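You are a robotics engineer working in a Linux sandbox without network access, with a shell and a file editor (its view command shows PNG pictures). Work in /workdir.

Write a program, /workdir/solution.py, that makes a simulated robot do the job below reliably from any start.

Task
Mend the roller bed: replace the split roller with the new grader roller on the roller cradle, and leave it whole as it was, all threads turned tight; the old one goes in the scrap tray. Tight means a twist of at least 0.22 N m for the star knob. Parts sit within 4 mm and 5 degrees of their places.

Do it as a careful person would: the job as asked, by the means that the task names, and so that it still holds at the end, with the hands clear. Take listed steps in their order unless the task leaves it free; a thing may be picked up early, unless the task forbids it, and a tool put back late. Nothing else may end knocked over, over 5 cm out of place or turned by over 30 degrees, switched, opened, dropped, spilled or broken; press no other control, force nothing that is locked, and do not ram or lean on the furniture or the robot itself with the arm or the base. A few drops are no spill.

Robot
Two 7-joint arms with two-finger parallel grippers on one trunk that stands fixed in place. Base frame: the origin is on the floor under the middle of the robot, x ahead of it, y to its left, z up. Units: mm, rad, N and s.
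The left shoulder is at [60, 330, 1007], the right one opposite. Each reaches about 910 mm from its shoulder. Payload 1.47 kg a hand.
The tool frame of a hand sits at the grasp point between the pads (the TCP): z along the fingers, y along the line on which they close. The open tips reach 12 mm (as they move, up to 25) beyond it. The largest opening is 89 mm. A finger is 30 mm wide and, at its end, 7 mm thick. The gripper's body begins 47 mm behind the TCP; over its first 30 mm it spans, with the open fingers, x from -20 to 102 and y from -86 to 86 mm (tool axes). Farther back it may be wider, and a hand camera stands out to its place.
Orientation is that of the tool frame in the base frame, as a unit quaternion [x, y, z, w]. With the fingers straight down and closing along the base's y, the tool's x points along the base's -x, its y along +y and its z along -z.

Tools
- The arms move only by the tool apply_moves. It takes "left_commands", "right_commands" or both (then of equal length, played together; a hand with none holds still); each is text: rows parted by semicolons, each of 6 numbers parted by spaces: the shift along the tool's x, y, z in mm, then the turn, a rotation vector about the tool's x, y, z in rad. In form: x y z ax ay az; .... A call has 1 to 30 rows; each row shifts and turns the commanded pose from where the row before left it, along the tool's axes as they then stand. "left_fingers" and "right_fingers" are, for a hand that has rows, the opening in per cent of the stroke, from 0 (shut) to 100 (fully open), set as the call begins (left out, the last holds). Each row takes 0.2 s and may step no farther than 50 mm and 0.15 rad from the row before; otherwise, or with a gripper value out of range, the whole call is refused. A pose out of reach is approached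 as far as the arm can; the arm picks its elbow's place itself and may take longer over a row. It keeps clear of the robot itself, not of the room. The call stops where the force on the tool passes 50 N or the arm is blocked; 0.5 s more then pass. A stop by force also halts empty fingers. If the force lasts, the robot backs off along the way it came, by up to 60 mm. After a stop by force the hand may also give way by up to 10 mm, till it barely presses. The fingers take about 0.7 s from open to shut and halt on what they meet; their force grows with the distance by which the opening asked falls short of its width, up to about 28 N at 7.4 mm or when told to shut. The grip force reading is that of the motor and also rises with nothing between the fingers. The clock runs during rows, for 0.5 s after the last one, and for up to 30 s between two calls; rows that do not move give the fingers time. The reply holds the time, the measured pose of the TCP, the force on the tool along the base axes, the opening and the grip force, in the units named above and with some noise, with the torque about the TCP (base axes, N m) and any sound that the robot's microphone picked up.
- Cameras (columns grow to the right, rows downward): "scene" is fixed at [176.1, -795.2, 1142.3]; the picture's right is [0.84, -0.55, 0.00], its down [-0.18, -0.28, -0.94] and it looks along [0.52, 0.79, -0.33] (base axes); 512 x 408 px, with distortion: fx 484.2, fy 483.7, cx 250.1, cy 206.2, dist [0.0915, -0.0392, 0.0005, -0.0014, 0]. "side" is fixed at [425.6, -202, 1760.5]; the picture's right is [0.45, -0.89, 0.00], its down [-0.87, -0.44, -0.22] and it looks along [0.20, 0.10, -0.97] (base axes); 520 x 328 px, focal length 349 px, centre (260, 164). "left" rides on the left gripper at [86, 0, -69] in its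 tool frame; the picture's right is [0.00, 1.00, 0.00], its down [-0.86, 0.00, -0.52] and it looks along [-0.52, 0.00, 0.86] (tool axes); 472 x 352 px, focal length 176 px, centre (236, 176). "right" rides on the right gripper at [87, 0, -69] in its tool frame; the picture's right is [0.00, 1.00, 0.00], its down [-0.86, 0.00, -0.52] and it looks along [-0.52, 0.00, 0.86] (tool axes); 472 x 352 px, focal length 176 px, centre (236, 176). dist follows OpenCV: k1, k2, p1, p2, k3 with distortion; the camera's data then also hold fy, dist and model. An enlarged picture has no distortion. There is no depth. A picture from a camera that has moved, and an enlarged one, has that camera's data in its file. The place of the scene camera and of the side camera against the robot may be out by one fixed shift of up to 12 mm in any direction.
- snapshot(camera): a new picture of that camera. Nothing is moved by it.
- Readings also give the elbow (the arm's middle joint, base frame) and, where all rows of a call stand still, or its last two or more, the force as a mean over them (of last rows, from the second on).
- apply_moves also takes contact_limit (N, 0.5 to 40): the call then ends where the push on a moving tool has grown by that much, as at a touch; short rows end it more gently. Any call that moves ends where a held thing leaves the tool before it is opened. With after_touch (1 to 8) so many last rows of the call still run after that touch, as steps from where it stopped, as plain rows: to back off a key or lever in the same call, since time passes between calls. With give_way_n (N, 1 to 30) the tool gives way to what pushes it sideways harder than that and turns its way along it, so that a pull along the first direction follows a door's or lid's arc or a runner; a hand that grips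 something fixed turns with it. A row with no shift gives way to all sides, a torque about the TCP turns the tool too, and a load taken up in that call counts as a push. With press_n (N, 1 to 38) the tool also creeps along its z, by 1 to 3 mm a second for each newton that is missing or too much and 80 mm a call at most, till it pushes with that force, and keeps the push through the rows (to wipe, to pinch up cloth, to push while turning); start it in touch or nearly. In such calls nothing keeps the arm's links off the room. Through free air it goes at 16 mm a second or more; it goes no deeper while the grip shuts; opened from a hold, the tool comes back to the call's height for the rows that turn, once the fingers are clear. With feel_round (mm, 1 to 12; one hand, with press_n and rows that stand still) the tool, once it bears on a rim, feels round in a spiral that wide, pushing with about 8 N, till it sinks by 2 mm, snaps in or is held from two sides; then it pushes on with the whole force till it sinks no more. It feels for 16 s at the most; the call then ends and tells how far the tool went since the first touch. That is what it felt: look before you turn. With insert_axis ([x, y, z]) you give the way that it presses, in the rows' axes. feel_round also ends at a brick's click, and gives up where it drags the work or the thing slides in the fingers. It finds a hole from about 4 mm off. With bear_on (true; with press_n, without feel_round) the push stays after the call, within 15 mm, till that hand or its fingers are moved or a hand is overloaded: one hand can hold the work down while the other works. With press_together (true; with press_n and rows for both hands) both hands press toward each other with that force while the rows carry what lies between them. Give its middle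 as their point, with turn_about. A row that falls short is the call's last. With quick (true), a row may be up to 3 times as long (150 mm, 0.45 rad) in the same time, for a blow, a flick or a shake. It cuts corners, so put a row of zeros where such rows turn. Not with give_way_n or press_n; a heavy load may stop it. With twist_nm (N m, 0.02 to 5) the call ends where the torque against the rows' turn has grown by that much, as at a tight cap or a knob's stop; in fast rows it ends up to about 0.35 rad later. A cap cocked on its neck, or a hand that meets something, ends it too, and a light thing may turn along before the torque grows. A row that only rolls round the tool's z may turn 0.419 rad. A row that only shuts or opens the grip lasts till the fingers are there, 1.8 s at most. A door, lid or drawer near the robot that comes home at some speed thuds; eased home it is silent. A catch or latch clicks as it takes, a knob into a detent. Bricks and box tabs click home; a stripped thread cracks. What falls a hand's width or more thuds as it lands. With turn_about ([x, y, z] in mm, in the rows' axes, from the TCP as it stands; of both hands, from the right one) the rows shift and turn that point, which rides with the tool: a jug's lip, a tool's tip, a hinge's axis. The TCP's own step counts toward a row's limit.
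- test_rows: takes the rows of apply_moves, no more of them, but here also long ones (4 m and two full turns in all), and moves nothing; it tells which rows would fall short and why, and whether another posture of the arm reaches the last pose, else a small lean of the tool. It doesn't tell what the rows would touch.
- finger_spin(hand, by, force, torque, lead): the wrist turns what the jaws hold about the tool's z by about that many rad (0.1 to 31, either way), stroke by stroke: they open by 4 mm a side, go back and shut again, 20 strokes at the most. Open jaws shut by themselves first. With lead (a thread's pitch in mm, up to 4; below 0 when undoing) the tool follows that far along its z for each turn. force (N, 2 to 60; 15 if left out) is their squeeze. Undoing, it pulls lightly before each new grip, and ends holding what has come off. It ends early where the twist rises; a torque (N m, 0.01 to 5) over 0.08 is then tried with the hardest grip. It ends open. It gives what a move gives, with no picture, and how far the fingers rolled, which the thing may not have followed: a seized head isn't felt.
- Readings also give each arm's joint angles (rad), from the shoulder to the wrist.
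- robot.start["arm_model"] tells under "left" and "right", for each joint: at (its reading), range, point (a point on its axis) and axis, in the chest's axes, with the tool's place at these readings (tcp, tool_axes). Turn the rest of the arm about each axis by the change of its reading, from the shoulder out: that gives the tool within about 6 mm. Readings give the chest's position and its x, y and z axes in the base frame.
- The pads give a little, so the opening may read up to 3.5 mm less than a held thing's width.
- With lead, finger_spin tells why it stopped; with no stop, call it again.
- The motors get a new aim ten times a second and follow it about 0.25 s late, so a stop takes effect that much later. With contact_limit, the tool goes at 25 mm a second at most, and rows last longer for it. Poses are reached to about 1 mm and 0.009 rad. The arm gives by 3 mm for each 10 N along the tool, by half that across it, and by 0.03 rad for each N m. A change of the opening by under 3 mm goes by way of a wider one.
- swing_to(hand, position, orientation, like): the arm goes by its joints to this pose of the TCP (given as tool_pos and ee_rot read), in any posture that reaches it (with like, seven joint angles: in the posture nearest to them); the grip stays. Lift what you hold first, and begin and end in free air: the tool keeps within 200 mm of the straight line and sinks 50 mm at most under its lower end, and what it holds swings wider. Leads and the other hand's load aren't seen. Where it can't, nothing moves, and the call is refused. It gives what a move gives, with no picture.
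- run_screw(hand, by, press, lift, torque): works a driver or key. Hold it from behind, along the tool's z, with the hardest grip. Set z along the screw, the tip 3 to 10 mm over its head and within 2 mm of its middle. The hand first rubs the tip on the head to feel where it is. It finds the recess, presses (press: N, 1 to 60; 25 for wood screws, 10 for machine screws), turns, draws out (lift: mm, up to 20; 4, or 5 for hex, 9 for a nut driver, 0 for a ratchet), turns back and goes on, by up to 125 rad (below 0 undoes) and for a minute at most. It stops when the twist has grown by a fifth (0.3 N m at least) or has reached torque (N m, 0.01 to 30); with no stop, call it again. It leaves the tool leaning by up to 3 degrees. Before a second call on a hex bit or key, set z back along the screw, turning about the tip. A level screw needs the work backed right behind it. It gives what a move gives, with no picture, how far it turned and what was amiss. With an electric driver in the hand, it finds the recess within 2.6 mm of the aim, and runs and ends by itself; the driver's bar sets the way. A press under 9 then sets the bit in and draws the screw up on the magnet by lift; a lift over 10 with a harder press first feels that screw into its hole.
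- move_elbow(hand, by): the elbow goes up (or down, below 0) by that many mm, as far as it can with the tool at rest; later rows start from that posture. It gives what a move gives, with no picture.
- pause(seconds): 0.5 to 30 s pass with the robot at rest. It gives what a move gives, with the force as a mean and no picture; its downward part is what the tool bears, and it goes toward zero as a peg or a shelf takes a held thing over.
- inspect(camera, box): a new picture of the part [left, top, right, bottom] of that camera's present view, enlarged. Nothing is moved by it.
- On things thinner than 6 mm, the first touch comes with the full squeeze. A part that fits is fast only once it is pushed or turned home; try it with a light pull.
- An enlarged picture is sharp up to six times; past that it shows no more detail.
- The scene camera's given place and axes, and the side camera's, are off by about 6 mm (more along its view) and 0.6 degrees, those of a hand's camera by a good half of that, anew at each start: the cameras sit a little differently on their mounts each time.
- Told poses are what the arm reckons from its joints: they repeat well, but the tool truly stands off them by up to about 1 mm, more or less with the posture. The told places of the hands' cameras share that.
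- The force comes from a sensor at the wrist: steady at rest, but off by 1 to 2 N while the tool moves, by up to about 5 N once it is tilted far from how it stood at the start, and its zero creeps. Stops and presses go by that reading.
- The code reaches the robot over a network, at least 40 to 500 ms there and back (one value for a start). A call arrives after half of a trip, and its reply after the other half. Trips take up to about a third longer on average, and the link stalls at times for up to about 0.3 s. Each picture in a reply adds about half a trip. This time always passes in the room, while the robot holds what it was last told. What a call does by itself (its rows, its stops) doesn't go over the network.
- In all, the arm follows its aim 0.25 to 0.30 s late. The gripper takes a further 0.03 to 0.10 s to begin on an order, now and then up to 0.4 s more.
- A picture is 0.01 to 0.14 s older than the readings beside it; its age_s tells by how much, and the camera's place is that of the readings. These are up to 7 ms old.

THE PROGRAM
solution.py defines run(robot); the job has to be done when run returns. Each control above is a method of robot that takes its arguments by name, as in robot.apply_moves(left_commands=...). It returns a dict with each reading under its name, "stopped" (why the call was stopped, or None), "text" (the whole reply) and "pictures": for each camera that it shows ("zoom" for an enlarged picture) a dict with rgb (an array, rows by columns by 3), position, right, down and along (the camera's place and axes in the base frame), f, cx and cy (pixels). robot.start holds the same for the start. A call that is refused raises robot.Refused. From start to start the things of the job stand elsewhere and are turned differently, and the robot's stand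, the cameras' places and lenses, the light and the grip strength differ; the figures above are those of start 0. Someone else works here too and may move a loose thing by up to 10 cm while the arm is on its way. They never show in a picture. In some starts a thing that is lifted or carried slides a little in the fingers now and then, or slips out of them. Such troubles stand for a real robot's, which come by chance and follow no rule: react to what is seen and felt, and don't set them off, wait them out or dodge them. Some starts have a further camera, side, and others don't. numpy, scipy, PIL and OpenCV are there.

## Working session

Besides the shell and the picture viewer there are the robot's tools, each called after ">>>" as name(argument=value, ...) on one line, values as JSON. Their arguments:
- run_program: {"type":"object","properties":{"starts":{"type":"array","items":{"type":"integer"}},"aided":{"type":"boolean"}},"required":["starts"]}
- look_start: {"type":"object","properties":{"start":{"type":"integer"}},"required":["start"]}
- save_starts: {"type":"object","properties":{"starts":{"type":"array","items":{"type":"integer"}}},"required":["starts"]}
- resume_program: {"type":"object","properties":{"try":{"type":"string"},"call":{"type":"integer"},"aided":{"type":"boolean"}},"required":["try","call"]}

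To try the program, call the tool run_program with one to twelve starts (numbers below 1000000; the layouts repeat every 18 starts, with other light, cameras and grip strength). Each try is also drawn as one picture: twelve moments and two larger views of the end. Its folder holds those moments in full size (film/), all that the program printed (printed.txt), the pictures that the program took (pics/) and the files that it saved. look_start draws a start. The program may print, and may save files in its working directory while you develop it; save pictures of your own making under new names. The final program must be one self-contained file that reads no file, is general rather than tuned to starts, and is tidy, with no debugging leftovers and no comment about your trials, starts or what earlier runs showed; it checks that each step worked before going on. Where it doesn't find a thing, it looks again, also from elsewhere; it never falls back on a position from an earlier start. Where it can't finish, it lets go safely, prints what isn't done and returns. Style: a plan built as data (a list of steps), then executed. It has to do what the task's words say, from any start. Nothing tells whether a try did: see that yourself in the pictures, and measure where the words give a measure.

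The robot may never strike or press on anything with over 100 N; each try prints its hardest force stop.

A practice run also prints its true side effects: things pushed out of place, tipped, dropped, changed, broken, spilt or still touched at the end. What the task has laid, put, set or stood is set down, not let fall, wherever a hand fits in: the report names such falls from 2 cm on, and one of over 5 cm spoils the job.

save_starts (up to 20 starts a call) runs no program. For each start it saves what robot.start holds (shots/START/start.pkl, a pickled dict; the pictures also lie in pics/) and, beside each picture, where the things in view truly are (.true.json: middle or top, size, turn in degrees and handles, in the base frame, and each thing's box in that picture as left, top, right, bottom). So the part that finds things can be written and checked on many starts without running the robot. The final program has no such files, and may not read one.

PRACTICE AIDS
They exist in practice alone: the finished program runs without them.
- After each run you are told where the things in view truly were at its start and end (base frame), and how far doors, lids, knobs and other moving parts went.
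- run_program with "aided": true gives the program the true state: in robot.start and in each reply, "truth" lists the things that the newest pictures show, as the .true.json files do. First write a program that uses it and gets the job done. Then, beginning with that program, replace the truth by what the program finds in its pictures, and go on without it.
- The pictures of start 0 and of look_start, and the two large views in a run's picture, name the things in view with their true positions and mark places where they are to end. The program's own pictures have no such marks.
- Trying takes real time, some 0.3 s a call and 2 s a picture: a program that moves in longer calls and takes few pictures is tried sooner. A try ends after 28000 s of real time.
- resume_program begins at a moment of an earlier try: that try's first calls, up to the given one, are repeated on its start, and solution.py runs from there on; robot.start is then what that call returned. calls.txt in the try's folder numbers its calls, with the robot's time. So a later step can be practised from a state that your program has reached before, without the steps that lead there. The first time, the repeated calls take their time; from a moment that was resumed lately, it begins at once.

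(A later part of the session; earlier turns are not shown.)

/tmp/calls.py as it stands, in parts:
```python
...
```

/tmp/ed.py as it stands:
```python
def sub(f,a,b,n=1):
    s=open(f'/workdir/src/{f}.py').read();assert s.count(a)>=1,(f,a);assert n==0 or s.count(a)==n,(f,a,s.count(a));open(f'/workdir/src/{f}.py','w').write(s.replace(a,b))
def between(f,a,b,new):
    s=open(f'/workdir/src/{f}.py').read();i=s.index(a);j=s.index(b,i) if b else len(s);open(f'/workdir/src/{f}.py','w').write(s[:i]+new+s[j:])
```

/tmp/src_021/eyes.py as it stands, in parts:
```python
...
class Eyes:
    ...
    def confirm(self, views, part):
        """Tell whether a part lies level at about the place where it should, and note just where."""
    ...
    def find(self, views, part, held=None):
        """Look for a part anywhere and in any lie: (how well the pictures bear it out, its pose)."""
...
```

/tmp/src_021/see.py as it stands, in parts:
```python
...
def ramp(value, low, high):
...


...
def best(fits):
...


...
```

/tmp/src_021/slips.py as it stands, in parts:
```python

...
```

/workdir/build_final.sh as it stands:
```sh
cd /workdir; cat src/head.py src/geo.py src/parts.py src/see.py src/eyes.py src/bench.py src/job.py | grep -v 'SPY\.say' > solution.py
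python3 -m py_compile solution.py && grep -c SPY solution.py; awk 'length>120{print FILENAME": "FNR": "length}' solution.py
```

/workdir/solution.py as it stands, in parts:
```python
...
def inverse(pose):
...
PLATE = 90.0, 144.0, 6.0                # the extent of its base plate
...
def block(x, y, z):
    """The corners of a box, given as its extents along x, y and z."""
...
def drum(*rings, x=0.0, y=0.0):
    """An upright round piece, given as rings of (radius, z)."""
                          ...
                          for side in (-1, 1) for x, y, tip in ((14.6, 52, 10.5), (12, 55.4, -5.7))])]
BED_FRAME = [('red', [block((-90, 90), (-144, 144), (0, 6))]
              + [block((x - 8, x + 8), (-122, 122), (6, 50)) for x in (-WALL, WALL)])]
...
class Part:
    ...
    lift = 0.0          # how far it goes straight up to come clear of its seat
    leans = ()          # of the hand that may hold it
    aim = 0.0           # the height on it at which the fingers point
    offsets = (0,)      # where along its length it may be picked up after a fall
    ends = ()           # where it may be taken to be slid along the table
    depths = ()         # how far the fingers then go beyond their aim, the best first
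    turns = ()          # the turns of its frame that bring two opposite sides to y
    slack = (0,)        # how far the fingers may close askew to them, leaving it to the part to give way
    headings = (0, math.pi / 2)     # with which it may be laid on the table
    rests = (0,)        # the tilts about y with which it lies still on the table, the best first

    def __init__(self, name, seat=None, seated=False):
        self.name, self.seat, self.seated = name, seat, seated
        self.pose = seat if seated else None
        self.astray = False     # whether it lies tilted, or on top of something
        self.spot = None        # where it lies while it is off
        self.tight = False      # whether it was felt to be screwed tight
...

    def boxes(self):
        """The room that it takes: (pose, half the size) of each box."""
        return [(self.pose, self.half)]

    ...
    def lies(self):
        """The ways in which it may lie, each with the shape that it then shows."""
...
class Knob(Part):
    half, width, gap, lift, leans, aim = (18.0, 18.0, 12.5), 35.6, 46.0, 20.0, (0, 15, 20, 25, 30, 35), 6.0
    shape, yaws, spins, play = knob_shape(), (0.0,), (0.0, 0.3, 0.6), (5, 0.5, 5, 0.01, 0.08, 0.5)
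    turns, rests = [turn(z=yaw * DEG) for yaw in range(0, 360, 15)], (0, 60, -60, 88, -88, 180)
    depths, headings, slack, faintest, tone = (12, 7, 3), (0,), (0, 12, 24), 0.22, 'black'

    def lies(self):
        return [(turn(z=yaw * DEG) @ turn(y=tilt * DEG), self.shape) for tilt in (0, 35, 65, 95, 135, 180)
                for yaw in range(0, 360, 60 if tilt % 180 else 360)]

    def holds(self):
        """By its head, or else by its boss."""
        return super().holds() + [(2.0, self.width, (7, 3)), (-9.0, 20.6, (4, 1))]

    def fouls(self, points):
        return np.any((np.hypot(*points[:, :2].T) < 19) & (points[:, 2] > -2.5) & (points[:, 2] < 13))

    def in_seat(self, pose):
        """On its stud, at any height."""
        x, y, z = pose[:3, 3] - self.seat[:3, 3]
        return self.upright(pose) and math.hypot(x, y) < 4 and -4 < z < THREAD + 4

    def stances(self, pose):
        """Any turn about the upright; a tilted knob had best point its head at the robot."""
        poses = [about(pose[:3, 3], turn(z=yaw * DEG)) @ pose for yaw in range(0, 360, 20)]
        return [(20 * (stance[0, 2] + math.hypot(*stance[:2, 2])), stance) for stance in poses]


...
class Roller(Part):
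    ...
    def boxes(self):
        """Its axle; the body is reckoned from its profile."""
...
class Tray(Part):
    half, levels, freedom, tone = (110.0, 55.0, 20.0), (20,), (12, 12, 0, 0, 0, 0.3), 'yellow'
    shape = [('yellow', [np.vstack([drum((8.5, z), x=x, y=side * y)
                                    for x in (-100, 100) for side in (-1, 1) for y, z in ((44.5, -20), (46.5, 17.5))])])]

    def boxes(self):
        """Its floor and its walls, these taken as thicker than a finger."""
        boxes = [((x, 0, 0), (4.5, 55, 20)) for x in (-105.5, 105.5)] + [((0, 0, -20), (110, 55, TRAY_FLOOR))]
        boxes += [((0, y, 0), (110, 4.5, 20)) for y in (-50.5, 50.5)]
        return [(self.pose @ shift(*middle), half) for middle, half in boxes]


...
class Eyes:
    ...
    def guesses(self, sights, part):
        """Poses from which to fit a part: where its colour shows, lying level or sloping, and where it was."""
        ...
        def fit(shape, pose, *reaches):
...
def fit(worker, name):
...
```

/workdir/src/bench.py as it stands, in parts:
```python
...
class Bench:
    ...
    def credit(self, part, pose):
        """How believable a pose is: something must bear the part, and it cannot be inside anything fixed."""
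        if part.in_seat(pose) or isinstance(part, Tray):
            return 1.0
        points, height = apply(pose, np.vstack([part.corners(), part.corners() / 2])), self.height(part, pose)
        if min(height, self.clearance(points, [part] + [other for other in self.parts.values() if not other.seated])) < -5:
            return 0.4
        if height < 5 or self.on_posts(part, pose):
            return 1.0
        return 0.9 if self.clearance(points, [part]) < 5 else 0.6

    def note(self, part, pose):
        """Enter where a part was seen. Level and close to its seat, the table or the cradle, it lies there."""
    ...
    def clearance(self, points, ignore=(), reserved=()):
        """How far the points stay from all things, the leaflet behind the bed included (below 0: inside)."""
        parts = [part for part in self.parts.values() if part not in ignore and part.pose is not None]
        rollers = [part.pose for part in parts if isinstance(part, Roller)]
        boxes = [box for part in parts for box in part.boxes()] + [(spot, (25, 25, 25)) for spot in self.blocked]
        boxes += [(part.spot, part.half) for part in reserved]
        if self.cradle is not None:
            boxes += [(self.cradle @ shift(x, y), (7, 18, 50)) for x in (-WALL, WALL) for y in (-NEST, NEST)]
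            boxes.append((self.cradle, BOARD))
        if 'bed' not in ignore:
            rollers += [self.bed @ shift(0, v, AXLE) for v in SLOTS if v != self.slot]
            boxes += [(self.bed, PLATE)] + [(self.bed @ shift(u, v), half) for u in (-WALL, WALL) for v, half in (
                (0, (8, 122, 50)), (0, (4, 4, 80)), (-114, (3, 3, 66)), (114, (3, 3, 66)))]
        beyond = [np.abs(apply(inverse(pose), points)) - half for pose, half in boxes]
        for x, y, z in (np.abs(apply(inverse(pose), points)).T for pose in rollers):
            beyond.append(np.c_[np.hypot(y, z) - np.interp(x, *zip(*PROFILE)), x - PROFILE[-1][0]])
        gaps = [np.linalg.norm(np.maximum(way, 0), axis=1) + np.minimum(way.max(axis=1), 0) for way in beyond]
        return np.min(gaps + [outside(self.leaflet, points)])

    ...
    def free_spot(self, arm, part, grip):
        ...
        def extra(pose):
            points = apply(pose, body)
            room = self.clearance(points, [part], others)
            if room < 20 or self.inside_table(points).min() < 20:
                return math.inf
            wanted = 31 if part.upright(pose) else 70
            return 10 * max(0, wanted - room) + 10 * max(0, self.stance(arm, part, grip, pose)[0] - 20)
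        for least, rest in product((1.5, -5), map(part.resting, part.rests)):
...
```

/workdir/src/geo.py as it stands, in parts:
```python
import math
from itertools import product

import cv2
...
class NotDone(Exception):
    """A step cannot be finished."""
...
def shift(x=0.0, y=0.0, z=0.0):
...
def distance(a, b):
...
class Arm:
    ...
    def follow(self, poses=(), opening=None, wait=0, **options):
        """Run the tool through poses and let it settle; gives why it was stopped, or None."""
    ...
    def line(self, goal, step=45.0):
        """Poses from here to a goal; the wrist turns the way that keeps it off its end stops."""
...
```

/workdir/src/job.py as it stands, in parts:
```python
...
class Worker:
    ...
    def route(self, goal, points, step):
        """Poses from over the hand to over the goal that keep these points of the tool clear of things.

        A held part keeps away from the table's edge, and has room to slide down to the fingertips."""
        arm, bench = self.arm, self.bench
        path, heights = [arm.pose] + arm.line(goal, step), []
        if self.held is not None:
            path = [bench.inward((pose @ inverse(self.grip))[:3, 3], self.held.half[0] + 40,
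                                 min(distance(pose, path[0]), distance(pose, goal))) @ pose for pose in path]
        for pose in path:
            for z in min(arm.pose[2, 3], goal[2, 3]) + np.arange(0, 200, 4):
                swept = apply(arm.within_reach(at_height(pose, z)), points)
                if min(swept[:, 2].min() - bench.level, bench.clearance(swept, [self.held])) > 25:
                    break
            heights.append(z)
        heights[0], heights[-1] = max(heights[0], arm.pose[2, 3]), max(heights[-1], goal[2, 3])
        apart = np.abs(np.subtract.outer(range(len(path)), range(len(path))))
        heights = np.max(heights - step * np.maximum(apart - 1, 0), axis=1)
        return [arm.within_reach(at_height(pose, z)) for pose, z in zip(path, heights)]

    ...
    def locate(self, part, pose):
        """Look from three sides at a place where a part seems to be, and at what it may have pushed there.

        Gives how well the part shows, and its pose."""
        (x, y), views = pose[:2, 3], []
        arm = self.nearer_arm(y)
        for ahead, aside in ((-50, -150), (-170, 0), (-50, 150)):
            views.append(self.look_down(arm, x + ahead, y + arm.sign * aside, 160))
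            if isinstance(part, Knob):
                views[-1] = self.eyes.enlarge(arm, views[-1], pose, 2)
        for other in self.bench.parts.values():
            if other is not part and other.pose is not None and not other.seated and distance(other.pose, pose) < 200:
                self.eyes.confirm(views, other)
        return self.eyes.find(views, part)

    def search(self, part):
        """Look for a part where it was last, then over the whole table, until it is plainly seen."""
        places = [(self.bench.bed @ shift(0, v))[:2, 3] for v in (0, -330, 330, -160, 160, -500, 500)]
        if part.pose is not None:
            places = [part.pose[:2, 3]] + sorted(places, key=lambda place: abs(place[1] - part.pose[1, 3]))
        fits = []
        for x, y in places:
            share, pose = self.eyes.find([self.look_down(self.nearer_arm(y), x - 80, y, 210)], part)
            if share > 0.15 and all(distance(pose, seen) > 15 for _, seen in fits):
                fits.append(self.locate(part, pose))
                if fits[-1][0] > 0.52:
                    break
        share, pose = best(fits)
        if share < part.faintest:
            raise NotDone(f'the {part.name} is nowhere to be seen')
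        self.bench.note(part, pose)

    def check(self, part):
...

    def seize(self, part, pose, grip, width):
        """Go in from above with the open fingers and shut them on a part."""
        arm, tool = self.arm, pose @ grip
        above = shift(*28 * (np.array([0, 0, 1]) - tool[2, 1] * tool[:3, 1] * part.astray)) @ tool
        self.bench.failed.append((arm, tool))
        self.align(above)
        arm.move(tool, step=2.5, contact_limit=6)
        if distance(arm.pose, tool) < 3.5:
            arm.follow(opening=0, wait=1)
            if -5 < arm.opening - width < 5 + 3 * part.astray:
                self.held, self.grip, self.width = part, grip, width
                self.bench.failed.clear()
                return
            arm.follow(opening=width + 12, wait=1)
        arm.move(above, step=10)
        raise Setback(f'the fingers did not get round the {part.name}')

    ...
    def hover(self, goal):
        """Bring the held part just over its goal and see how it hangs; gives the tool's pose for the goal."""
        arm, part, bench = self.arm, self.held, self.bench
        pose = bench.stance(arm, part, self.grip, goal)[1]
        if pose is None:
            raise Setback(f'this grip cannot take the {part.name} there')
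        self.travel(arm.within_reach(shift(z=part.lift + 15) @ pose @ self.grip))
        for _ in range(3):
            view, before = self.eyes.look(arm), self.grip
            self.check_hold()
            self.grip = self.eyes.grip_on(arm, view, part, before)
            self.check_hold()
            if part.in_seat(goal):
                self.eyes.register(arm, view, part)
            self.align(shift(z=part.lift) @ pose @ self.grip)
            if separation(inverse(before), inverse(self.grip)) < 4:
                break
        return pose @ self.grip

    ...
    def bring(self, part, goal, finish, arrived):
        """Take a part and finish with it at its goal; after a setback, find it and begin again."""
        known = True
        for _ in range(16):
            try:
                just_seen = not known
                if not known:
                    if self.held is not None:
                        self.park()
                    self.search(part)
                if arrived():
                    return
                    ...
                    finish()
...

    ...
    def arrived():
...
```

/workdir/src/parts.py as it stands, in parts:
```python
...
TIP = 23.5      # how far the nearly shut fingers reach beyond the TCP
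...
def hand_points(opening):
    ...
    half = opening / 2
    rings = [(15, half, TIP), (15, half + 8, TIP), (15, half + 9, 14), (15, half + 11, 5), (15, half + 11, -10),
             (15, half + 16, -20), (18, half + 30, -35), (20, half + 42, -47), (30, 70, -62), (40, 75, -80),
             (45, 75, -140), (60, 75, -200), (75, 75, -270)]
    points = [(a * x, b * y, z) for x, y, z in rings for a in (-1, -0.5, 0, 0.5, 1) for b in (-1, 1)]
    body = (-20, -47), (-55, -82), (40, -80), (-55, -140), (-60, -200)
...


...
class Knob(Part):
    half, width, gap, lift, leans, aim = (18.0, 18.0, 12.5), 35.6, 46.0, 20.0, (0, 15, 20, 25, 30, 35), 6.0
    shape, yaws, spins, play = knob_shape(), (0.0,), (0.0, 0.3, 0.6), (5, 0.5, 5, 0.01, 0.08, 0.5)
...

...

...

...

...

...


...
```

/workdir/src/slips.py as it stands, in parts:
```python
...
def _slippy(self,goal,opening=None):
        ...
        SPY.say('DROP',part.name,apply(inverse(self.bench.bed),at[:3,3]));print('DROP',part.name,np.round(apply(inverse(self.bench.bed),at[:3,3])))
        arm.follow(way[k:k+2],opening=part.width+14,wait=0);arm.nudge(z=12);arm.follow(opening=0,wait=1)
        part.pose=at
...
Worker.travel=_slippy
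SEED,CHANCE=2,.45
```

```bash
cd /workdir; python3 /tmp/calls.py runs/022_start14 421 430 | cut -c1-250;python3 /tmp/calls.py runs/022_start14 443 449 | cut -c1-250;python3 /tmp/calls.py runs/022_start14 468 473 | cut -c1-250; echo;  python3 /tmp/calls.py runs/022_start15 536 543 | cut -c1-250; python3 /tmp/calls.py runs/022_start15 557 563 | cut -c1-250
```

```text
421 snapshot 
   # confirm new roller 0.82 [670.61, -29.95, 785.12] 0.46
   # STEP put the far keeper bar back
422 768 l apply 4 [657.4, -21.8, 940.3] 0/-1/0 F [0.1, 0.2, 0.2] op 44.4 q [0.5, 1.0, 0.1, 0.6, -0.1, 1.6, 0.6]   
423 771 l swing  [519.9, 560.8, 1009.9] 26/0/0 F [0.2, 0.3, 0.2] op 44.4 q [-0.2, 0.1, -0.3, 1.8, 0.0, 1.2, -0.0]   
424 775 r apply fingers: 29.8, 18 [745.0, -190.7, 842.6] -0/40/0 F [2.1, 0.4, -1.2] op 26.7 q [0.5, 0.7, -0.3, 1.9, -0.2, -0.0, 0.5]   
425 pause 
426 snapshot 
   # confirm far bar 0.87 [749.17, -192.71, 750.07] -0.14
427 779 r apply limit: 10, 10 [745.4, -192.1, 799.4] -0/40/0 F [2.2, 0.3, -1.3] op 26.7 q [0.5, 0.8, -0.3, 1.8, -0.2, -0.1, 0.5]   
428 782 r apply limit: 6, 13 [746.3, -192.5, 775.7] -0/40/-1 F [-0.6, 0.1, 4.9] op 26.7 q [0.5, 0.8, -0.3, 1.8, -0.2, -0.1, 0.5]   
429 783 r apply 4 [744.6, -192.0, 794.9] -0/40/0 F [2.0, 0.4, -1.3] op 26.7 q [0.5, 0.8, -0.3, 1.8, -0.2, -0.1, 0.5]   
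   # SETBACK the fingers did not get round the far bar
430 785 r apply 4 [745.1, -192.9, 842.3] -0/40/0 F [1.9, 0.5, -1.2] op 26.7 q [0.5, 0.7, -0.3, 1.9, -0.2, -0.0, 0.5]   
443 813 r apply fingers: 29.8, 8 [745.3, -192.3, 842.0] -0/40/0 F [1.9, 0.0, -1.6] op 26.7 q [0.5, 0.7, -0.3, 1.9, 0.1, -0.0, 0.2]   
444 pause 
445 snapshot 
   # confirm far bar 0.87 [749.58, -192.47, 750.07] -0.09
446 817 r apply limit: 10, 10 [745.2, -192.0, 799.8] -0/40/0 F [2.1, 0.4, -1.2] op 26.7 q [0.5, 0.8, -0.3, 1.8, 0.1, -0.1, 0.2]   
447 820 r apply limit: 6, 13 [745.6, -192.0, 775.8] -0/40/-0 F [-0.5, 0.2, 3.6] op 26.7 q [0.5, 0.8, -0.3, 1.8, 0.2, -0.1, 0.2]   
448 822 r apply 4 [744.9, -192.0, 795.2] -0/40/0 F [2.1, 0.1, -1.3] op 26.7 q [0.5, 0.8, -0.3, 1.8, 0.1, -0.1, 0.2]   
   # SETBACK the fingers did not get round the far bar
449 823 r apply 4 [745.5, -191.3, 843.1] -0/40/0 F [1.9, 0.2, -1.4] op 26.7 q [0.5, 0.7, -0.3, 1.8, 0.1, -0.0, 0.2]   
468 858 r apply 2 [750.3, -191.5, 841.4] -0/30/-3 F [1.6, 0.6, -1.1] op 26.4 q [-0.0, 0.7, 0.3, 1.6, -0.8, 0.4, 0.8]   
469 pause 
470 snapshot 
   # confirm far bar 0.88 [749.19, -192.98, 749.76] -0.09
471 862 r apply limit: 10, 10 [750.8, -191.2, 800.0] 0/30/-3 F [1.5, 0.6, -1.2] op 26.4 q [0.0, 0.8, 0.2, 1.6, -0.8, 0.4, 0.9]   
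472 865 r apply limit: 6, 13 [749.9, -190.8, 771.4] -0/30/-3 F [1.7, 0.5, -1.1] op 26.4 q [0.0, 0.8, 0.2, 1.6, -0.9, 0.3, 0.9]   
473 866 r apply fingers: 0.0, 2 [750.5, -190.0, 771.7] 0/30/-3 F [1.5, 0.3, 0.7] op 15.9 q [0.0, 0.8, 0.2, 1.6, -0.9, 0.3, 0.9]   

536 1138 r apply fingers: 29.8, 5 [542.0, -0.6, 850.4] 90/-0/2 F [-0.8, -0.1, 0.1] op 26.9 q [0.6, 0.5, -0.0, 1.7, 0.0, 1.0, -1.0]   
537 1139 r apply 2 [542.4, -0.3, 836.8] 90/0/1 F [-0.8, -0.5, 0.2] op 26.9 q [0.6, 0.5, -0.0, 1.7, 0.0, 0.9, -1.0]   
538 pause 
539 snapshot 
   # confirm near bar 0.87 [540.94, -0.23, 749.91] -90.15
540 1143 r apply limit: 10, 10 [542.5, -0.5, 795.2] 90/-0/2 F [-0.6, -0.1, 0.1] op 26.9 q [0.6, 0.6, -0.0, 1.7, 0.0, 0.9, -1.0]   
541 1146 r apply limit: 6, 13 [542.3, -1.2, 786.4] 90/-0/1 F [-1.2, -0.8, 0.5] op 26.9 q [0.6, 0.6, -0.0, 1.7, 0.0, 0.8, -1.0] stopped in row 7 (right hand): the force on the tool changed by as muc  
542 1147 r apply 2 [541.9, -0.1, 795.4] 90/-0/1 F [-1.0, -0.2, 0.3] op 26.9 q [0.6, 0.6, -0.0, 1.7, 0.0, 0.8, -1.0]   
   # SETBACK the fingers did not get round the near bar
543 1149 r apply 5 [541.5, 0.2, 871.1] 90/-0/1 F [-0.9, -0.3, 0.0] op 26.9 q [0.6, 0.5, 0.0, 1.7, 0.0, 1.0, -1.0]   
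557 1184 r apply 3 [541.1, 1.2, 841.7] 90/30/-0 F [-1.4, 0.2, -0.2] op 26.5 q [-0.4, 0.7, 1.0, 2.0, -0.1, 0.5, -1.1]   
558 pause 
559 snapshot 
   # confirm near bar 0.89 [540.8, -0.21, 749.92] -90.06
560 1188 r apply limit: 10, 10 [541.9, 0.0, 800.0] 90/30/-0 F [-0.9, -0.1, 0.1] op 26.5 q [-0.3, 0.7, 0.9, 2.0, -0.1, 0.4, -1.1]   
561 1190 r apply limit: 10, 2 [541.0, 0.5, 800.3] 90/30/0 F [-1.0, 0.1, 0.6] op 26.5 q [-0.3, 0.7, 0.9, 2.0, -0.1, 0.4, -1.1]   
562 1193 r apply limit: 6, 13 [541.0, 0.8, 770.7] 90/30/0 F [-0.8, 0.2, 0.3] op 26.5 q [-0.3, 0.8, 0.8, 2.0, -0.2, 0.4, -1.1]   
563 1195 r apply fingers: 0.0, 2 [541.0, 1.0, 770.9] 90/30/0 F [-0.4, 0.4, 0.3] op 16.0 q [-0.3, 0.8, 0.8, 2.0, -0.2, 0.4, -1.1]   
```

```bash
cd /workdir; cat /tmp/pick.py; cat /tmp/mont.py; ls runs/022_start14/film; ls runs/022_start14/pics | wc -l; grep -n '"n": 428' runs/022_start14/log.jsonl | cut -c1-600; grep -n '"n": 427' runs/022_start14/log.jsonl | cut -c1-600;grep -n '"n": 447' runs/022_start14/log.jsonl | cut -c1-600; grep -n '"n": 446' runs/022_start14/log.jsonl | cut -c1-600; grep '"n": 426' runs/022_start14/log.jsonl | python3 -c "
import sys,json
for l in sys.stdin:
    o=json.loads(l)
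    for t in o.get('truth',[]): print(t['name'],t.get('centre'),t.get('yaw'))"
```

```text
import sys;sys.path.insert(0,'/workdir')
from data import *
out=[]
for a in sys.argv[1:]:
    r,ns=a.split(':');S={s['n']:s for s in shots('/workdir/runs/'+r)}
    for n in ns.split(','):
        k=min(S,key=lambda k:abs(k-int(n)));out.append(S[k]['file'])
print(' '.join(out))
import sys,cv2,numpy as np
out,cols,scale=sys.argv[1],int(sys.argv[2]),float(sys.argv[3])
ims=[cv2.imread(f) for f in sys.argv[4:]]
ims=[cv2.resize(i,None,fx=scale,fy=scale,interpolation=cv2.INTER_CUBIC if scale>1 else cv2.INTER_AREA) for i in ims]
H=max(i.shape[0] for i in ims);W=max(i.shape[1] for i in ims)
rows=(len(ims)+cols-1)//cols
m=np.zeros((rows*H,cols*W,3),np.uint8)
for k,i in enumerate(ims): m[k//cols*H:k//cols*H+i.shape[0],k%cols*W:k%cols*W+i.shape[1]]=i
cv2.imwrite(out,m)
00_0s.png
01_39s.png
02_95s.png
03_160s.png
04_227s.png
05_314s.png
06_482s.png
07_667s.png
08_826s.png
09_969s.png
10_1198s.png
11_1330s.png
256
492:{"n": 428, "call": "apply_moves", "args": {"contact_limit": 6, "right_commands": 13}, "t": 781.9, "side": "right", "tool_pos": [746.3, -192.5, 775.7], "ee_rot": [0.939, 0.0, 0.344, 0.006], "force": [-0.6, 0.1, 4.9], "moment": [-0.2, 0.1, -0.09], "opening": 26.7, "finger_force": 0.3, "joint angles": [0.497, 0.827, -0.349, 1.813, -0.175, -0.141, 0.525]}
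491:{"n": 427, "call": "apply_moves", "args": {"contact_limit": 10, "right_commands": 10}, "t": 778.7, "side": "right", "tool_pos": [745.4, -192.1, 799.4], "ee_rot": [0.94, -0.002, 0.341, -0.002], "force": [2.2, 0.3, -1.3], "moment": [-0.01, 0.13, -0.02], "opening": 26.7, "finger_force": 0.1, "joint angles": [0.468, 0.757, -0.314, 1.834, -0.192, -0.101, 0.511]}
518:{"n": 447, "call": "apply_moves", "args": {"contact_limit": 6, "right_commands": 13}, "t": 820.2, "side": "right", "tool_pos": [745.6, -192.0, 775.8], "ee_rot": [0.939, 0.0, 0.343, 0.003], "force": [-0.5, 0.2, 3.6], "moment": [-0.18, 0.08, -0.1], "opening": 26.7, "finger_force": 0.6, "joint angles": [0.51, 0.827, -0.307, 1.817, 0.154, -0.14, 0.216]}
517:{"n": 446, "call": "apply_moves", "args": {"contact_limit": 10, "right_commands": 10}, "t": 817.0, "side": "right", "tool_pos": [745.2, -192.0, 799.8], "ee_rot": [0.939, -0.001, 0.344, -0.001], "force": [2.1, 0.4, -1.2], "moment": [-0.04, 0.12, -0.03], "opening": 26.7, "finger_force": 0.1, "joint angles": [0.51, 0.766, -0.307, 1.838, 0.147, -0.108, 0.208]}
grader roller [670.0, 90.0, 785.0] -90.0
grader roller [670.0, 30.0, 785.0] -90.0
grader roller [671.0, -30.0, 785.0] -90.0
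grader roller [670.0, -90.0, 785.0] -90.0
keeper bar [764.0, -228.0, 750.0] 180.0
keeper bar [749.0, -192.0, 750.0] 180.0
star knob [606.0, 384.0, 752.0] 8.0
star knob [750.0, -493.0, 752.0] 26.0
split roller [673.0, -345.0, 769.0] -90.0
scrap tray None -90.0
scrap tray [670.0, -340.0, 760.0] -90.0
leaflet [1022.0, -137.0, 873.0] -101.0
roller cradle [632.0, 245.0, 765.0] -84.0
```

```bash
cd /workdir; cat src/push.py; git status 2>/dev/null | head -3; cat > /tmp/e5.py <<'EOF'
exec(open('/tmp/ed.py').read())
between('parts','    rings = [(15, half, TIP)','    points = [(a * x','''    rings = [(15, half, TIP), (15, half + 8, TIP), (15, half + 9, 14), (15, half + 15, 10), (15, half + 15, -5),
             (15, half + 16, -20), (17, half + 23, -28), (18, half + 30, -35), (19, half + 36, -41),
             (20, half + 42, -47), (25, half + 46, -55), (30, 70, -62), (40, 75, -80), (45, 75, -140),
             (60, 75, -200), (75, 75, -270)]
''')
sub('parts','(18.0, 18.0, 12.5), 35.6, 46.0, 20.0,','(18.0, 18.0, 12.5), 35.6, 46.0, 12.0,')
sub('bench','if room < 20 or self.inside_table','if room < 26 or self.inside_table')
# the cradle is loose: a fall may have moved it
sub('bench','''        if min(height, self.clearance(points, [part] + [other for other in self.parts.values() if not other.seated])) < -5:
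''','''        loose = [part, 'cradle'] + [other for other in self.parts.values() if not other.seated]
        if min(height, self.clearance(points, loose)) < -5:
''')
sub('bench',"        if self.cradle is not None:\n","        if self.cradle is not None and 'cradle' not in ignore:\n")
# lower carry
sub('job','''        A held part keeps away from the table's edge, and has room to slide down to the fingertips."""
        arm, bench = self.arm, self.bench
''','''        A held part is carried low and away from the table's edge, so that a fall does little harm."""
        arm, bench, margin = self.arm, self.bench, 25 if self.held is None else 12
''')
sub('job','np.arange(0, 200, 4):','np.arange(0, 200, 3):')
sub('job','bench.clearance(swept, [self.held])) > 25:','bench.clearance(swept, [self.held])) > margin:')
sub('job','shift(z=part.lift + 15) @ pose @ self.grip','shift(z=part.lift + 8) @ pose @ self.grip')
# approach along the fingers' planes in a rescue
sub('job','''    def seize(self, part, pose, grip, width):
        """Go in from above with the open fingers and shut them on a part."""
        arm, tool = self.arm, pose @ grip
        above = shift(*28 * (np.array([0, 0, 1]) - tool[2, 1] * tool[:3, 1] * part.astray)) @ tool
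''','''    def seize(self, part, pose, grip, width):
        """Go in from above, along the open fingers' faces, and shut them on a part."""
        arm, tool = self.arm, pose @ grip
        above = shift(*28 * (np.array([0, 0, 1]) - tool[2, 1] * tool[:3, 1])) @ tool
''')
# neighbours
sub('job','''        """Look from three sides at a place where a part seems to be, and at what it may have pushed there.

        Gives how well the part shows, and its pose."""''','''        """Look from three sides at a place where a part seems to be, and at what it may have pushed there.

        Gives how well the part shows, its pose, and the loose neighbours that are not where they were."""''')
sub('job','''        for other in self.bench.parts.values():
            if other is not part and other.pose is not None and not other.seated and distance(other.pose, pose) < 200:
                self.eyes.confirm(views, other)
        return self.eyes.find(views, part)
''','''        near = [other for other in self.bench.parts.values() if other is not part and other.pose is not None
                and not other.seated and distance(other.pose, pose) < other.half[0] + part.half[0] + 60]
        missing = [other for other in near if not self.eyes.confirm(views, other)]
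        return *self.eyes.find(views, part), missing
''')
sub('job','''        """Look for a part where it was last, then over the whole table, until it is plainly seen."""''','''        """Look for a part where it was last, then over the whole table, until it is plainly seen.

        Gives the loose neighbours that are not where they were."""''')
sub('job','''for _, seen in fits):''','''for _, seen, _ in fits):''')
sub('job','''        share, pose = best(fits)
        if share < part.faintest:
            raise NotDone(f'the {part.name} is nowhere to be seen')
        self.bench.note(part, pose)
''','''        if best(fits)[0] < part.faintest:
            raise NotDone(f'the {part.name} is nowhere to be seen')
        _, pose, missing = best(fits)
        self.bench.note(part, pose)
        return missing
''')
sub('job','''                    self.search(part)
                if arrived():''','''                    for other in self.search(part):
                        with suppress(NotDone):
                            self.search(other)
                if arrived():''')
sub('geo','import math\n','import math\nfrom contextlib import suppress\n')
s=open('/workdir/src/slips.py').read()
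s=s.replace("arm.follow(way[k:k+2],opening","arm.follow(arm.line(way[k],20)+way[k+1:k+2],opening").replace('SEED,CHANCE=2','SEED,CHANCE=2')
open('/workdir/src/slips.py','w').write(s)
EOF
python3 /tmp/e5.py; L1="0 1 2 3 4 5 6 7 8"; L2="9 10 11 12 13 14 15 16 17"; (python3 /tmp/plan.py $L1 > /tmp/pA.txt & python3 /tmp/plan.py $L2 > /tmp/pB.txt; wait); cat /tmp/pA.txt /tmp/pB.txt
```

```text
# ---- development only: push a laid-aside bar up to the tray, to practise getting it out again
def push(worker,name):
    bench,part,tray=worker.bench,worker.bench.parts[name],worker.bench.parts['scrap tray']
    arm=worker.arms[1];worker.use(arm)
    gap=[3,6,1.5][int(abs(worker.robot.start['left_tool_pos'][0])*10)%3]
    x,y=part.pose[:2,3]
    tool=shift(x,y+22,bench.level+4+TIP+5)@attitude(0,30*DEG)@shift(15,0,0)
    worker.travel(arm.within_reach(shift(z=60)@tool),opening=0.01);arm.move(tool,step=5,contact_limit=6)
    want=tray.pose[1,3]+55+8+gap
    arm.nudge(y=want+8+7.5-arm.pose[1,3],step=3,contact_limit=8);arm.nudge(y=10);arm.nudge(z=60)
    print('pushed',np.round(part.pose[:3,3]),'to',want,'gap',gap)
def show(worker,name):
    part=worker.bench.parts[name];print(name,np.round(apply(inverse(worker.bench.bed),part.pose[:3,3])),part.seated)
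PLAN=[PLAN[0],PLAN[2],PLAN[4],('push',push,'far bar'),PLAN[7],('show',show,'far bar')]
0 10s b175 fb r l30 r-0 s15 (13,-192,0) | nn l l-0 h140 (-65,204,0) | nb r l-0 r-0 s118 (-13,-240,0) | fn l l30 h45 (117,192,0) | S r-0 | N l10
1 12s b251 fb l l35 r0 s20 (39,-192,0) | nn l l-0 h140 (-65,204,0) | nb r l-0 r-0 s65 (-13,-240,0) | fn l l25 h65 (78,372,0) | S r-0 | N l-0
2 12s b191 fb l l30 r0 s15 (26,-192,0) | nn l l-0 h140 (-65,384,0) | nb r l-0 r-0 s65 (-13,-240,0) | fn l l25 h65 (78,372,0) | S r-0 | N l-0
3 11s b175 fb l l30 r0 s15 (13,-192,0) | nn l l-0 h140 (-65,204,0) | nb r l-0 r-0 s65 (-13,-240,0) | fn l l25 h65 (130,408,0) | S r-0 | N l-0
4 12s b190 fb l l30 r0 s15 (26,-192,0) | nn l l-0 h140 (-65,204,0) | nb r l-0 r-0 s65 (-13,-240,0) | fn l l25 h65 (130,432,0) | S r-0 | N l-0
5 13s b175 fb r l30 r-0 s15 (13,-192,0) | nn l l-0 h140 (-65,204,0) | nb r l-0 r-0 s118 (-13,-240,0) | fn l l25 h40 (117,216,0) | S r-0 | N l10
6 9s b215 fb l l35 r0 s20 (39,-192,0) | nn l l-0 h140 (-65,204,0) | nb r l-0 r-0 s65 (-13,-240,0) | fn l l25 h65 (65,192,0) | S r-0 | N l10
7 8s b300 fb l l30 r5 s2 (52,-192,0) | nn l l-0 h140 (-65,204,0) | nb r l30 r-0 s36 (-13,-240,0) | fn l l30 h60 (117,192,0) | S r30 | N l-0
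8 9s b260 fb l l35 r0 s28 (78,-192,0) | nn l l-0 h140 (-78,324,0) | nb r l-0 r-0 s35 (-13,-240,0) | fn l l20 h70 (104,384,0) | S r10 | N l-0
9 12s b245 fb l l35 r0 s20 (39,-192,0) | nn l l-0 h140 (-78,192,0) | nb r l-0 r-0 s65 (-13,-240,0) | fn l l25 h65 (117,192,0) | S r-0 | N l-0
10 9s b195 fb l l-0 r-0 s8 (-13,-192,0) | nn l l-0 h140 (-65,204,0) | nb l l-0 r-0 s157 (-78,408,90) | fn l l15 h80 (52,192,0) | S r15 | N l-0
11 11s b175 fb l l30 r0 s25 (13,-192,0) | nn l l-0 h140 (-65,204,0) | nb r l-0 r-0 s35 (-13,-240,0) | fn l l20 h70 (117,444,0) | S r10 | N l-0
12 12s b300 fb l l35 r0 s20 (39,-192,0) | nn l l-0 h140 (-78,192,0) | nb r l-0 r-0 s65 (-13,-240,0) | fn l l25 h65 (78,408,0) | S r-0 | N l-0
13 10s b235 fb l l30 r0 s25 (65,-192,0) | nn l l-0 h140 (-65,204,0) | nb r l-0 r-0 s35 (-13,-240,0) | fn l l15 h70 (117,192,0) | S r10 | N l10
14 11s b230 fb r l40 r0 s13 (65,-192,0) | nn r l-0 h140 (-104,-192,0) | nb r l-0 r-0 s93 (65,-240,0) | fn l l25 h55 (117,192,0) | S r-0 | N l-0
15 11s b250 fb r l40 r0 s13 (78,-192,0) | nn r l-0 h140 (-91,-192,0) | nb r l-0 r-0 s93 (78,-240,0) | fn l l25 h55 (117,192,0) | S r-0 | N l-0
16 11s b175 fb l l30 r0 s25 (13,-192,0) | nn l l-0 h140 (-65,204,0) | nb r l-0 r-0 s35 (-13,-240,0) | fn l l20 h70 (117,192,0) | S r10 | N l-0
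17 11s b249 fb l l35 r0 s20 (39,-192,0) | nn l l-0 h140 (-65,204,0) | nb r l-0 r-0 s65 (-13,-240,0) | fn l l25 h65 (117,192,0) | S r-0 | N l-0
```

```bash
cd /workdir; grep -n "stance(arm, part, grip, pose)\[0\] - " src/bench.py; sed -i 's/10 \* max(0, self.stance(arm, part, grip, pose)\[0\] - 20)/5 * max(0, self.stance(arm, part, grip, pose)[0] - 35)/' src/bench.py; L1="0 1 2 3 4 5 6 7 8"; L2="9 10 11 12 13 14 15 16 17"; (python3 /tmp/plan.py $L1 > /tmp/pA.txt & python3 /tmp/plan.py $L2 > /tmp/pB.txt; wait); cat /tmp/pA.txt /tmp/pB.txt
```

```text
230:            return 10 * max(0, wanted - room) + 10 * max(0, self.stance(arm, part, grip, pose)[0] - 20)
0 9s b175 fb r l30 r-0 s15 (13,-192,0) | nn l l-0 h140 (-65,204,0) | nb r l-0 r-0 s118 (-13,-240,0) | fn l l30 h45 (117,192,0) | S r-0 | N l10
1 11s b251 fb l l35 r0 s20 (39,-192,0) | nn l l-0 h140 (-65,204,0) | nb r l-0 r-0 s65 (-13,-240,0) | fn l l25 h65 (78,372,0) | S r-0 | N l-0
2 11s b191 fb l l30 r0 s15 (26,-192,0) | nn l l-0 h140 (-65,384,0) | nb r l-0 r-0 s65 (-13,-240,0) | fn l l25 h65 (78,372,0) | S r-0 | N l-0
3 10s b175 fb l l30 r0 s15 (13,-192,0) | nn l l-0 h140 (-65,204,0) | nb r l-0 r-0 s65 (-13,-240,0) | fn l l25 h65 (130,408,0) | S r-0 | N l-0
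4 11s b190 fb l l30 r0 s15 (26,-192,0) | nn l l-0 h140 (-65,204,0) | nb r l-0 r-0 s65 (-13,-240,0) | fn l l25 h65 (130,432,0) | S r-0 | N l-0
5 11s b175 fb r l30 r-0 s15 (13,-192,0) | nn l l-0 h140 (-65,204,0) | nb r l-0 r-0 s118 (-13,-240,0) | fn l l25 h40 (117,204,0) | S r-0 | N l10
6 10s b215 fb l l35 r0 s20 (39,-192,0) | nn l l-0 h140 (-65,204,0) | nb r l-0 r-0 s65 (-13,-240,0) | fn l l25 h65 (65,192,0) | S r-0 | N l10
7 7s b300 fb l l35 r5 s3 (65,-192,0) | nn l l-0 h140 (-65,204,0) | nb r l30 r-0 s36 (-13,-240,0) | fn l l30 h60 (117,192,0) | S r30 | N l-0
8 10s b260 fb l l35 r0 s28 (78,-192,0) | nn l l-0 h140 (-78,324,0) | nb r l-0 r-0 s35 (-13,-240,0) | fn l l20 h70 (104,384,0) | S r10 | N l-0
9 11s b245 fb l l35 r0 s20 (39,-192,0) | nn l l-0 h140 (-78,192,0) | nb r l-0 r-0 s65 (-13,-240,0) | fn l l25 h65 (117,192,0) | S r-0 | N l-0
10 8s b195 fb l l-0 r-0 s8 (0,-192,0) | nn l l-0 h140 (-65,204,0) | nb r l30 r-0 s78 (-13,-240,0) | fn l l15 h80 (52,192,0) | S r15 | N l-0
11 10s b175 fb l l30 r0 s25 (13,-192,0) | nn l l-0 h140 (-65,204,0) | nb r l-0 r-0 s35 (-13,-240,0) | fn l l20 h70 (117,444,0) | S r10 | N l-0
12 11s b300 fb l l35 r0 s20 (39,-192,0) | nn l l-0 h140 (-78,192,0) | nb r l-0 r-0 s65 (-13,-240,0) | fn l l25 h65 (78,408,0) | S r-0 | N l-0
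13 9s b235 fb l l30 r0 s25 (65,-192,0) | nn l l-0 h140 (-65,204,0) | nb r l-0 r-0 s35 (-13,-240,0) | fn l l15 h70 (117,192,0) | S r10 | N l10
14 10s b230 fb r l40 r0 s13 (65,-192,0) | nn r l-0 h140 (-104,-192,0) | nb r l-0 r-0 s93 (65,-240,0) | fn l l25 h55 (117,192,0) | S r-0 | N l-0
15 10s b250 fb r l40 r0 s13 (78,-192,0) | nn r l-0 h140 (-91,-192,0) | nb r l-0 r-0 s93 (78,-240,0) | fn l l25 h55 (117,192,0) | S r-0 | N l-0
16 11s b175 fb l l30 r0 s25 (13,-192,0) | nn l l-0 h140 (-65,204,0) | nb r l-0 r-0 s35 (-13,-240,0) | fn l l20 h70 (117,192,0) | S r10 | N l-0
17 11s b249 fb l l35 r0 s20 (39,-192,0) | nn l l-0 h140 (-65,204,0) | nb r l-0 r-0 s65 (-13,-240,0) | fn l l25 h65 (117,192,0) | S r-0 | N l-0
```

```bash
cd /workdir; cat > /tmp/e6.py <<'EOF'
exec(open('/tmp/ed.py').read())
sub('bench','if room < 26 or self.inside_table','if room < part.room or self.inside_table')
sub('parts',"    headings = (0, math.pi / 2)","    room = 26.0         # the least that it needs round it on the table\n    headings = (0, math.pi / 2)")
sub('parts',"depths, headings, slack, faintest, tone = (12, 7, 3), (0,), (0, 12, 24), 0.22, 'black'","depths, headings, slack, faintest, room, tone = (12, 7, 3), (0,), (0, 12, 24), 0.22, 20.0, 'black'")
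EOF
python3 /tmp/e6.py; L1="0 1 2 3 4 5 6 7 8"; L2="9 10 11 12 13 14 15 16 17"; (python3 /tmp/plan.py $L1 > /tmp/pA.txt & python3 /tmp/plan.py $L2 > /tmp/pB.txt; wait); cat /tmp/pA.txt /tmp/pB.txt; sh build_final.sh; awk 'length>120' solution.py
```

```text
0 9s b175 fb r l30 r-0 s15 (13,-192,0) | nn l l-0 h140 (-65,204,0) | nb r l-0 r-0 s118 (-13,-240,0) | fn r l20 h60 (130,-144,0) | S r-0 | N l10
1 8s b251 fb l l35 r0 s20 (39,-192,0) | nn l l-0 h140 (-65,204,0) | nb r l-0 r-0 s65 (-13,-240,0) | fn l l15 h50 (130,132,0) | S r-0 | N l-0
2 9s b191 fb l l30 r0 s15 (26,-192,0) | nn r l-0 h140 (-65,-240,0) | nb r l-0 r-0 s65 (-13,-444,0) | fn l l20 h60 (130,132,0) | S r-0 | N l-0
3 8s b175 fb l l30 r0 s15 (13,-192,0) | nn l l-0 h140 (-65,204,0) | nb r l-0 r-0 s65 (-13,-240,0) | fn l l20 h60 (130,144,0) | S r-0 | N l-0
4 9s b190 fb l l30 r0 s15 (26,-192,0) | nn l l-0 h140 (-65,204,0) | nb r l-0 r-0 s65 (-13,-240,0) | fn l l20 h60 (130,144,0) | S r-0 | N l-0
5 10s b175 fb r l30 r-0 s15 (13,-192,0) | nn l l-0 h140 (-65,204,0) | nb r l-0 r-0 s118 (-13,-240,0) | fn r l20 h60 (130,-144,0) | S r-0 | N l10
6 7s b215 fb l l35 r0 s20 (39,-192,0) | nn l l-0 h140 (-65,204,0) | nb r l-0 r-0 s65 (-13,-240,0) | fn l l20 h60 (130,144,0) | S r-0 | N l10
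7 7s b300 fb l l35 r5 s3 (65,-192,0) | nn l l-0 h140 (-65,204,0) | nb r l30 r-0 s36 (-13,-240,0) | fn l l30 h60 (117,192,0) | S r30 | N l-0
8 9s b260 fb l l35 r0 s28 (78,-192,0) | nn r l-0 h140 (-78,-240,0) | nb r l-0 r-0 s35 (-13,-444,0) | fn l l20 h70 (130,0,0) | S r10 | N l-0
9 9s b245 fb l l35 r0 s20 (39,-192,0) | nn l l-0 h140 (-78,192,0) | nb r l-0 r-0 s65 (-13,-240,0) | fn l l25 h65 (117,192,0) | S r-0 | N l-0
10 6s b195 fb l l-0 r-0 s8 (0,-192,0) | nn l l-0 h140 (-65,204,0) | nb r l30 r-0 s78 (-13,-240,0) | fn l l15 h80 (130,0,0) | S r15 | N l-0
11 7s b175 fb l l30 r0 s25 (13,-192,0) | nn l l-0 h140 (-65,204,0) | nb r l-0 r-0 s35 (-13,-240,0) | fn l l20 h70 (130,0,0) | S r10 | N l-0
12 9s b300 fb l l35 r0 s20 (39,-192,0) | nn l l-0 h140 (-78,192,0) | nb r l-0 r-0 s65 (-13,-240,0) | fn l l20 h60 (130,144,0) | S r-0 | N l-0
13 8s b235 fb l l30 r0 s25 (65,-192,0) | nn l l-0 h140 (-65,204,0) | nb r l-0 r-0 s35 (-13,-240,0) | fn l l15 h70 (130,24,0) | S r10 | N l10
14 10s b230 fb r l40 r0 s13 (65,-192,0) | nn r l-0 h140 (-65,-240,0) | nb r l-0 r-0 s93 (-13,-444,0) | fn r l25 h55 (130,-144,0) | S r-0 | N l-0
15 9s b250 fb r l40 r0 s13 (78,-192,0) | nn r l-0 h140 (-78,-240,0) | nb r l-0 r-0 s93 (91,-240,0) | fn r l25 h55 (130,-144,0) | S r-0 | N l-0
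16 8s b175 fb l l30 r0 s25 (13,-192,0) | nn l l-0 h140 (-65,204,0) | nb r l-0 r-0 s35 (-13,-240,0) | fn l l20 h70 (117,192,0) | S r10 | N l-0
17 8s b249 fb l l35 r0 s20 (39,-192,0) | nn l l-0 h140 (-65,204,0) | nb r l-0 r-0 s65 (-13,-240,0) | fn l l25 h65 (117,192,0) | S r-0 | N l-0
0
solution.py: 446: 121
solution.py: 473: 122
solution.py: 526: 124
solution.py: 732: 130
solution.py: 818: 125
                                    for x in (-100, 100) for side in (-1, 1) for y, z in ((44.5, -20), (46.5, 17.5))])])]
        'table': lambda: ramp(abs(warm - 0.17), 0.12, 0.08) * ramp(abs(rosy - 0.055), 0.06, 0.04) * ramp(light, 0.4, 0.6),
            walk = np.interp(np.arange(0, length.sum() - 1e-6, 2.5), np.r_[0, np.cumsum(length)], np.arange(len(start) + 1))
            return [pose for view in views for pose in (inverse(view.tool @ mounts[view.side]) @ bed, inverse(mounts[view.side]))]
        fits = [fit(shape, pose @ lie, (14, 8, 5, 2.5)) for pose in self.guesses(sights, part) for lie, shape in part.lies()]
```

```bash
cd /workdir; cat > /tmp/e7.py <<'EOF'
exec(open('/tmp/ed.py').read())
between('parts',"    shape = [('yellow', [np.vstack","\n    def boxes(self):\n        \"\"\"Its floor",'''    shape = [('yellow', [np.vstack([drum((8.5, z), x=x, y=side * y) for x in (-100, 100) for side in (-1, 1)
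                                    for y, z in ((44.5, -20), (46.5, 17.5))])])]
''')
sub('see',"""        'table': lambda: ramp(abs(warm - 0.17), 0.12, 0.08) * ramp(abs(rosy - 0.055), 0.06, 0.04) * ramp(light, 0.4, 0.6),
""","""        'table': lambda: (ramp(abs(warm - 0.17), 0.12, 0.08) * ramp(abs(rosy - 0.055), 0.06, 0.04)
                          * ramp(light, 0.4, 0.6)),
""")
sub('see',"""            walk = np.interp(np.arange(0, length.sum() - 1e-6, 2.5), np.r_[0, np.cumsum(length)], np.arange(len(start) + 1))
""","""            run_up = np.r_[0, np.cumsum(length)]
            walk = np.interp(np.arange(0, run_up[-1] - 1e-6, 2.5), run_up, np.arange(len(run_up)))
""")
sub('eyes',"""            return [pose for view in views for pose in (inverse(view.tool @ mounts[view.side]) @ bed, inverse(mounts[view.side]))]
""","""            return [pose for view in views
                    for pose in (inverse(view.tool @ mounts[view.side]) @ bed, inverse(mounts[view.side]))]
""")
sub('eyes',"""        fits = [fit(shape, pose @ lie, (14, 8, 5, 2.5)) for pose in self.guesses(sights, part) for lie, shape in part.lies()]
""","""        fits = [fit(shape, pose @ lie, (14, 8, 5, 2.5))
                for pose in self.guesses(sights, part) for lie, shape in part.lies()]
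""")
sub('geo',"block((-90, 90), (-144, 144), (0, 6))]","block((-PLATE[0], PLATE[0]), (-PLATE[1], PLATE[1]), (0, PLATE[2]))]")
EOF
python3 /tmp/e7.py; sed -i 's/run_up/marks/g' src/see.py; sh build_final.sh; wc -l solution.py
```

```text
0
1660 solution.py
Traceback (most recent call last):
  File "/tmp/e7.py", line 21, in <module>
    sub('geo',"block((-90, 90), (-144, 144), (0, 6))]","block((-PLATE[0], PLATE[0]), (-PLATE[1], PLATE[1]), (0, PLATE[2]))]")
    ~~~^^^^^^^^^^^^^^^^^^^^^^^^^^^^^^^^^^^^^^^^^^^^^^^^^^^^^^^^^^^^^^^^^^^^^^^^^^^^^^^^^^^^^^^^^^^^^^^^^^^^^^^^^^^^^^^^^^^^^^
  File "<string>", line 2, in sub
AssertionError: ('geo', 'block((-90, 90), (-144, 144), (0, 6))]')
```

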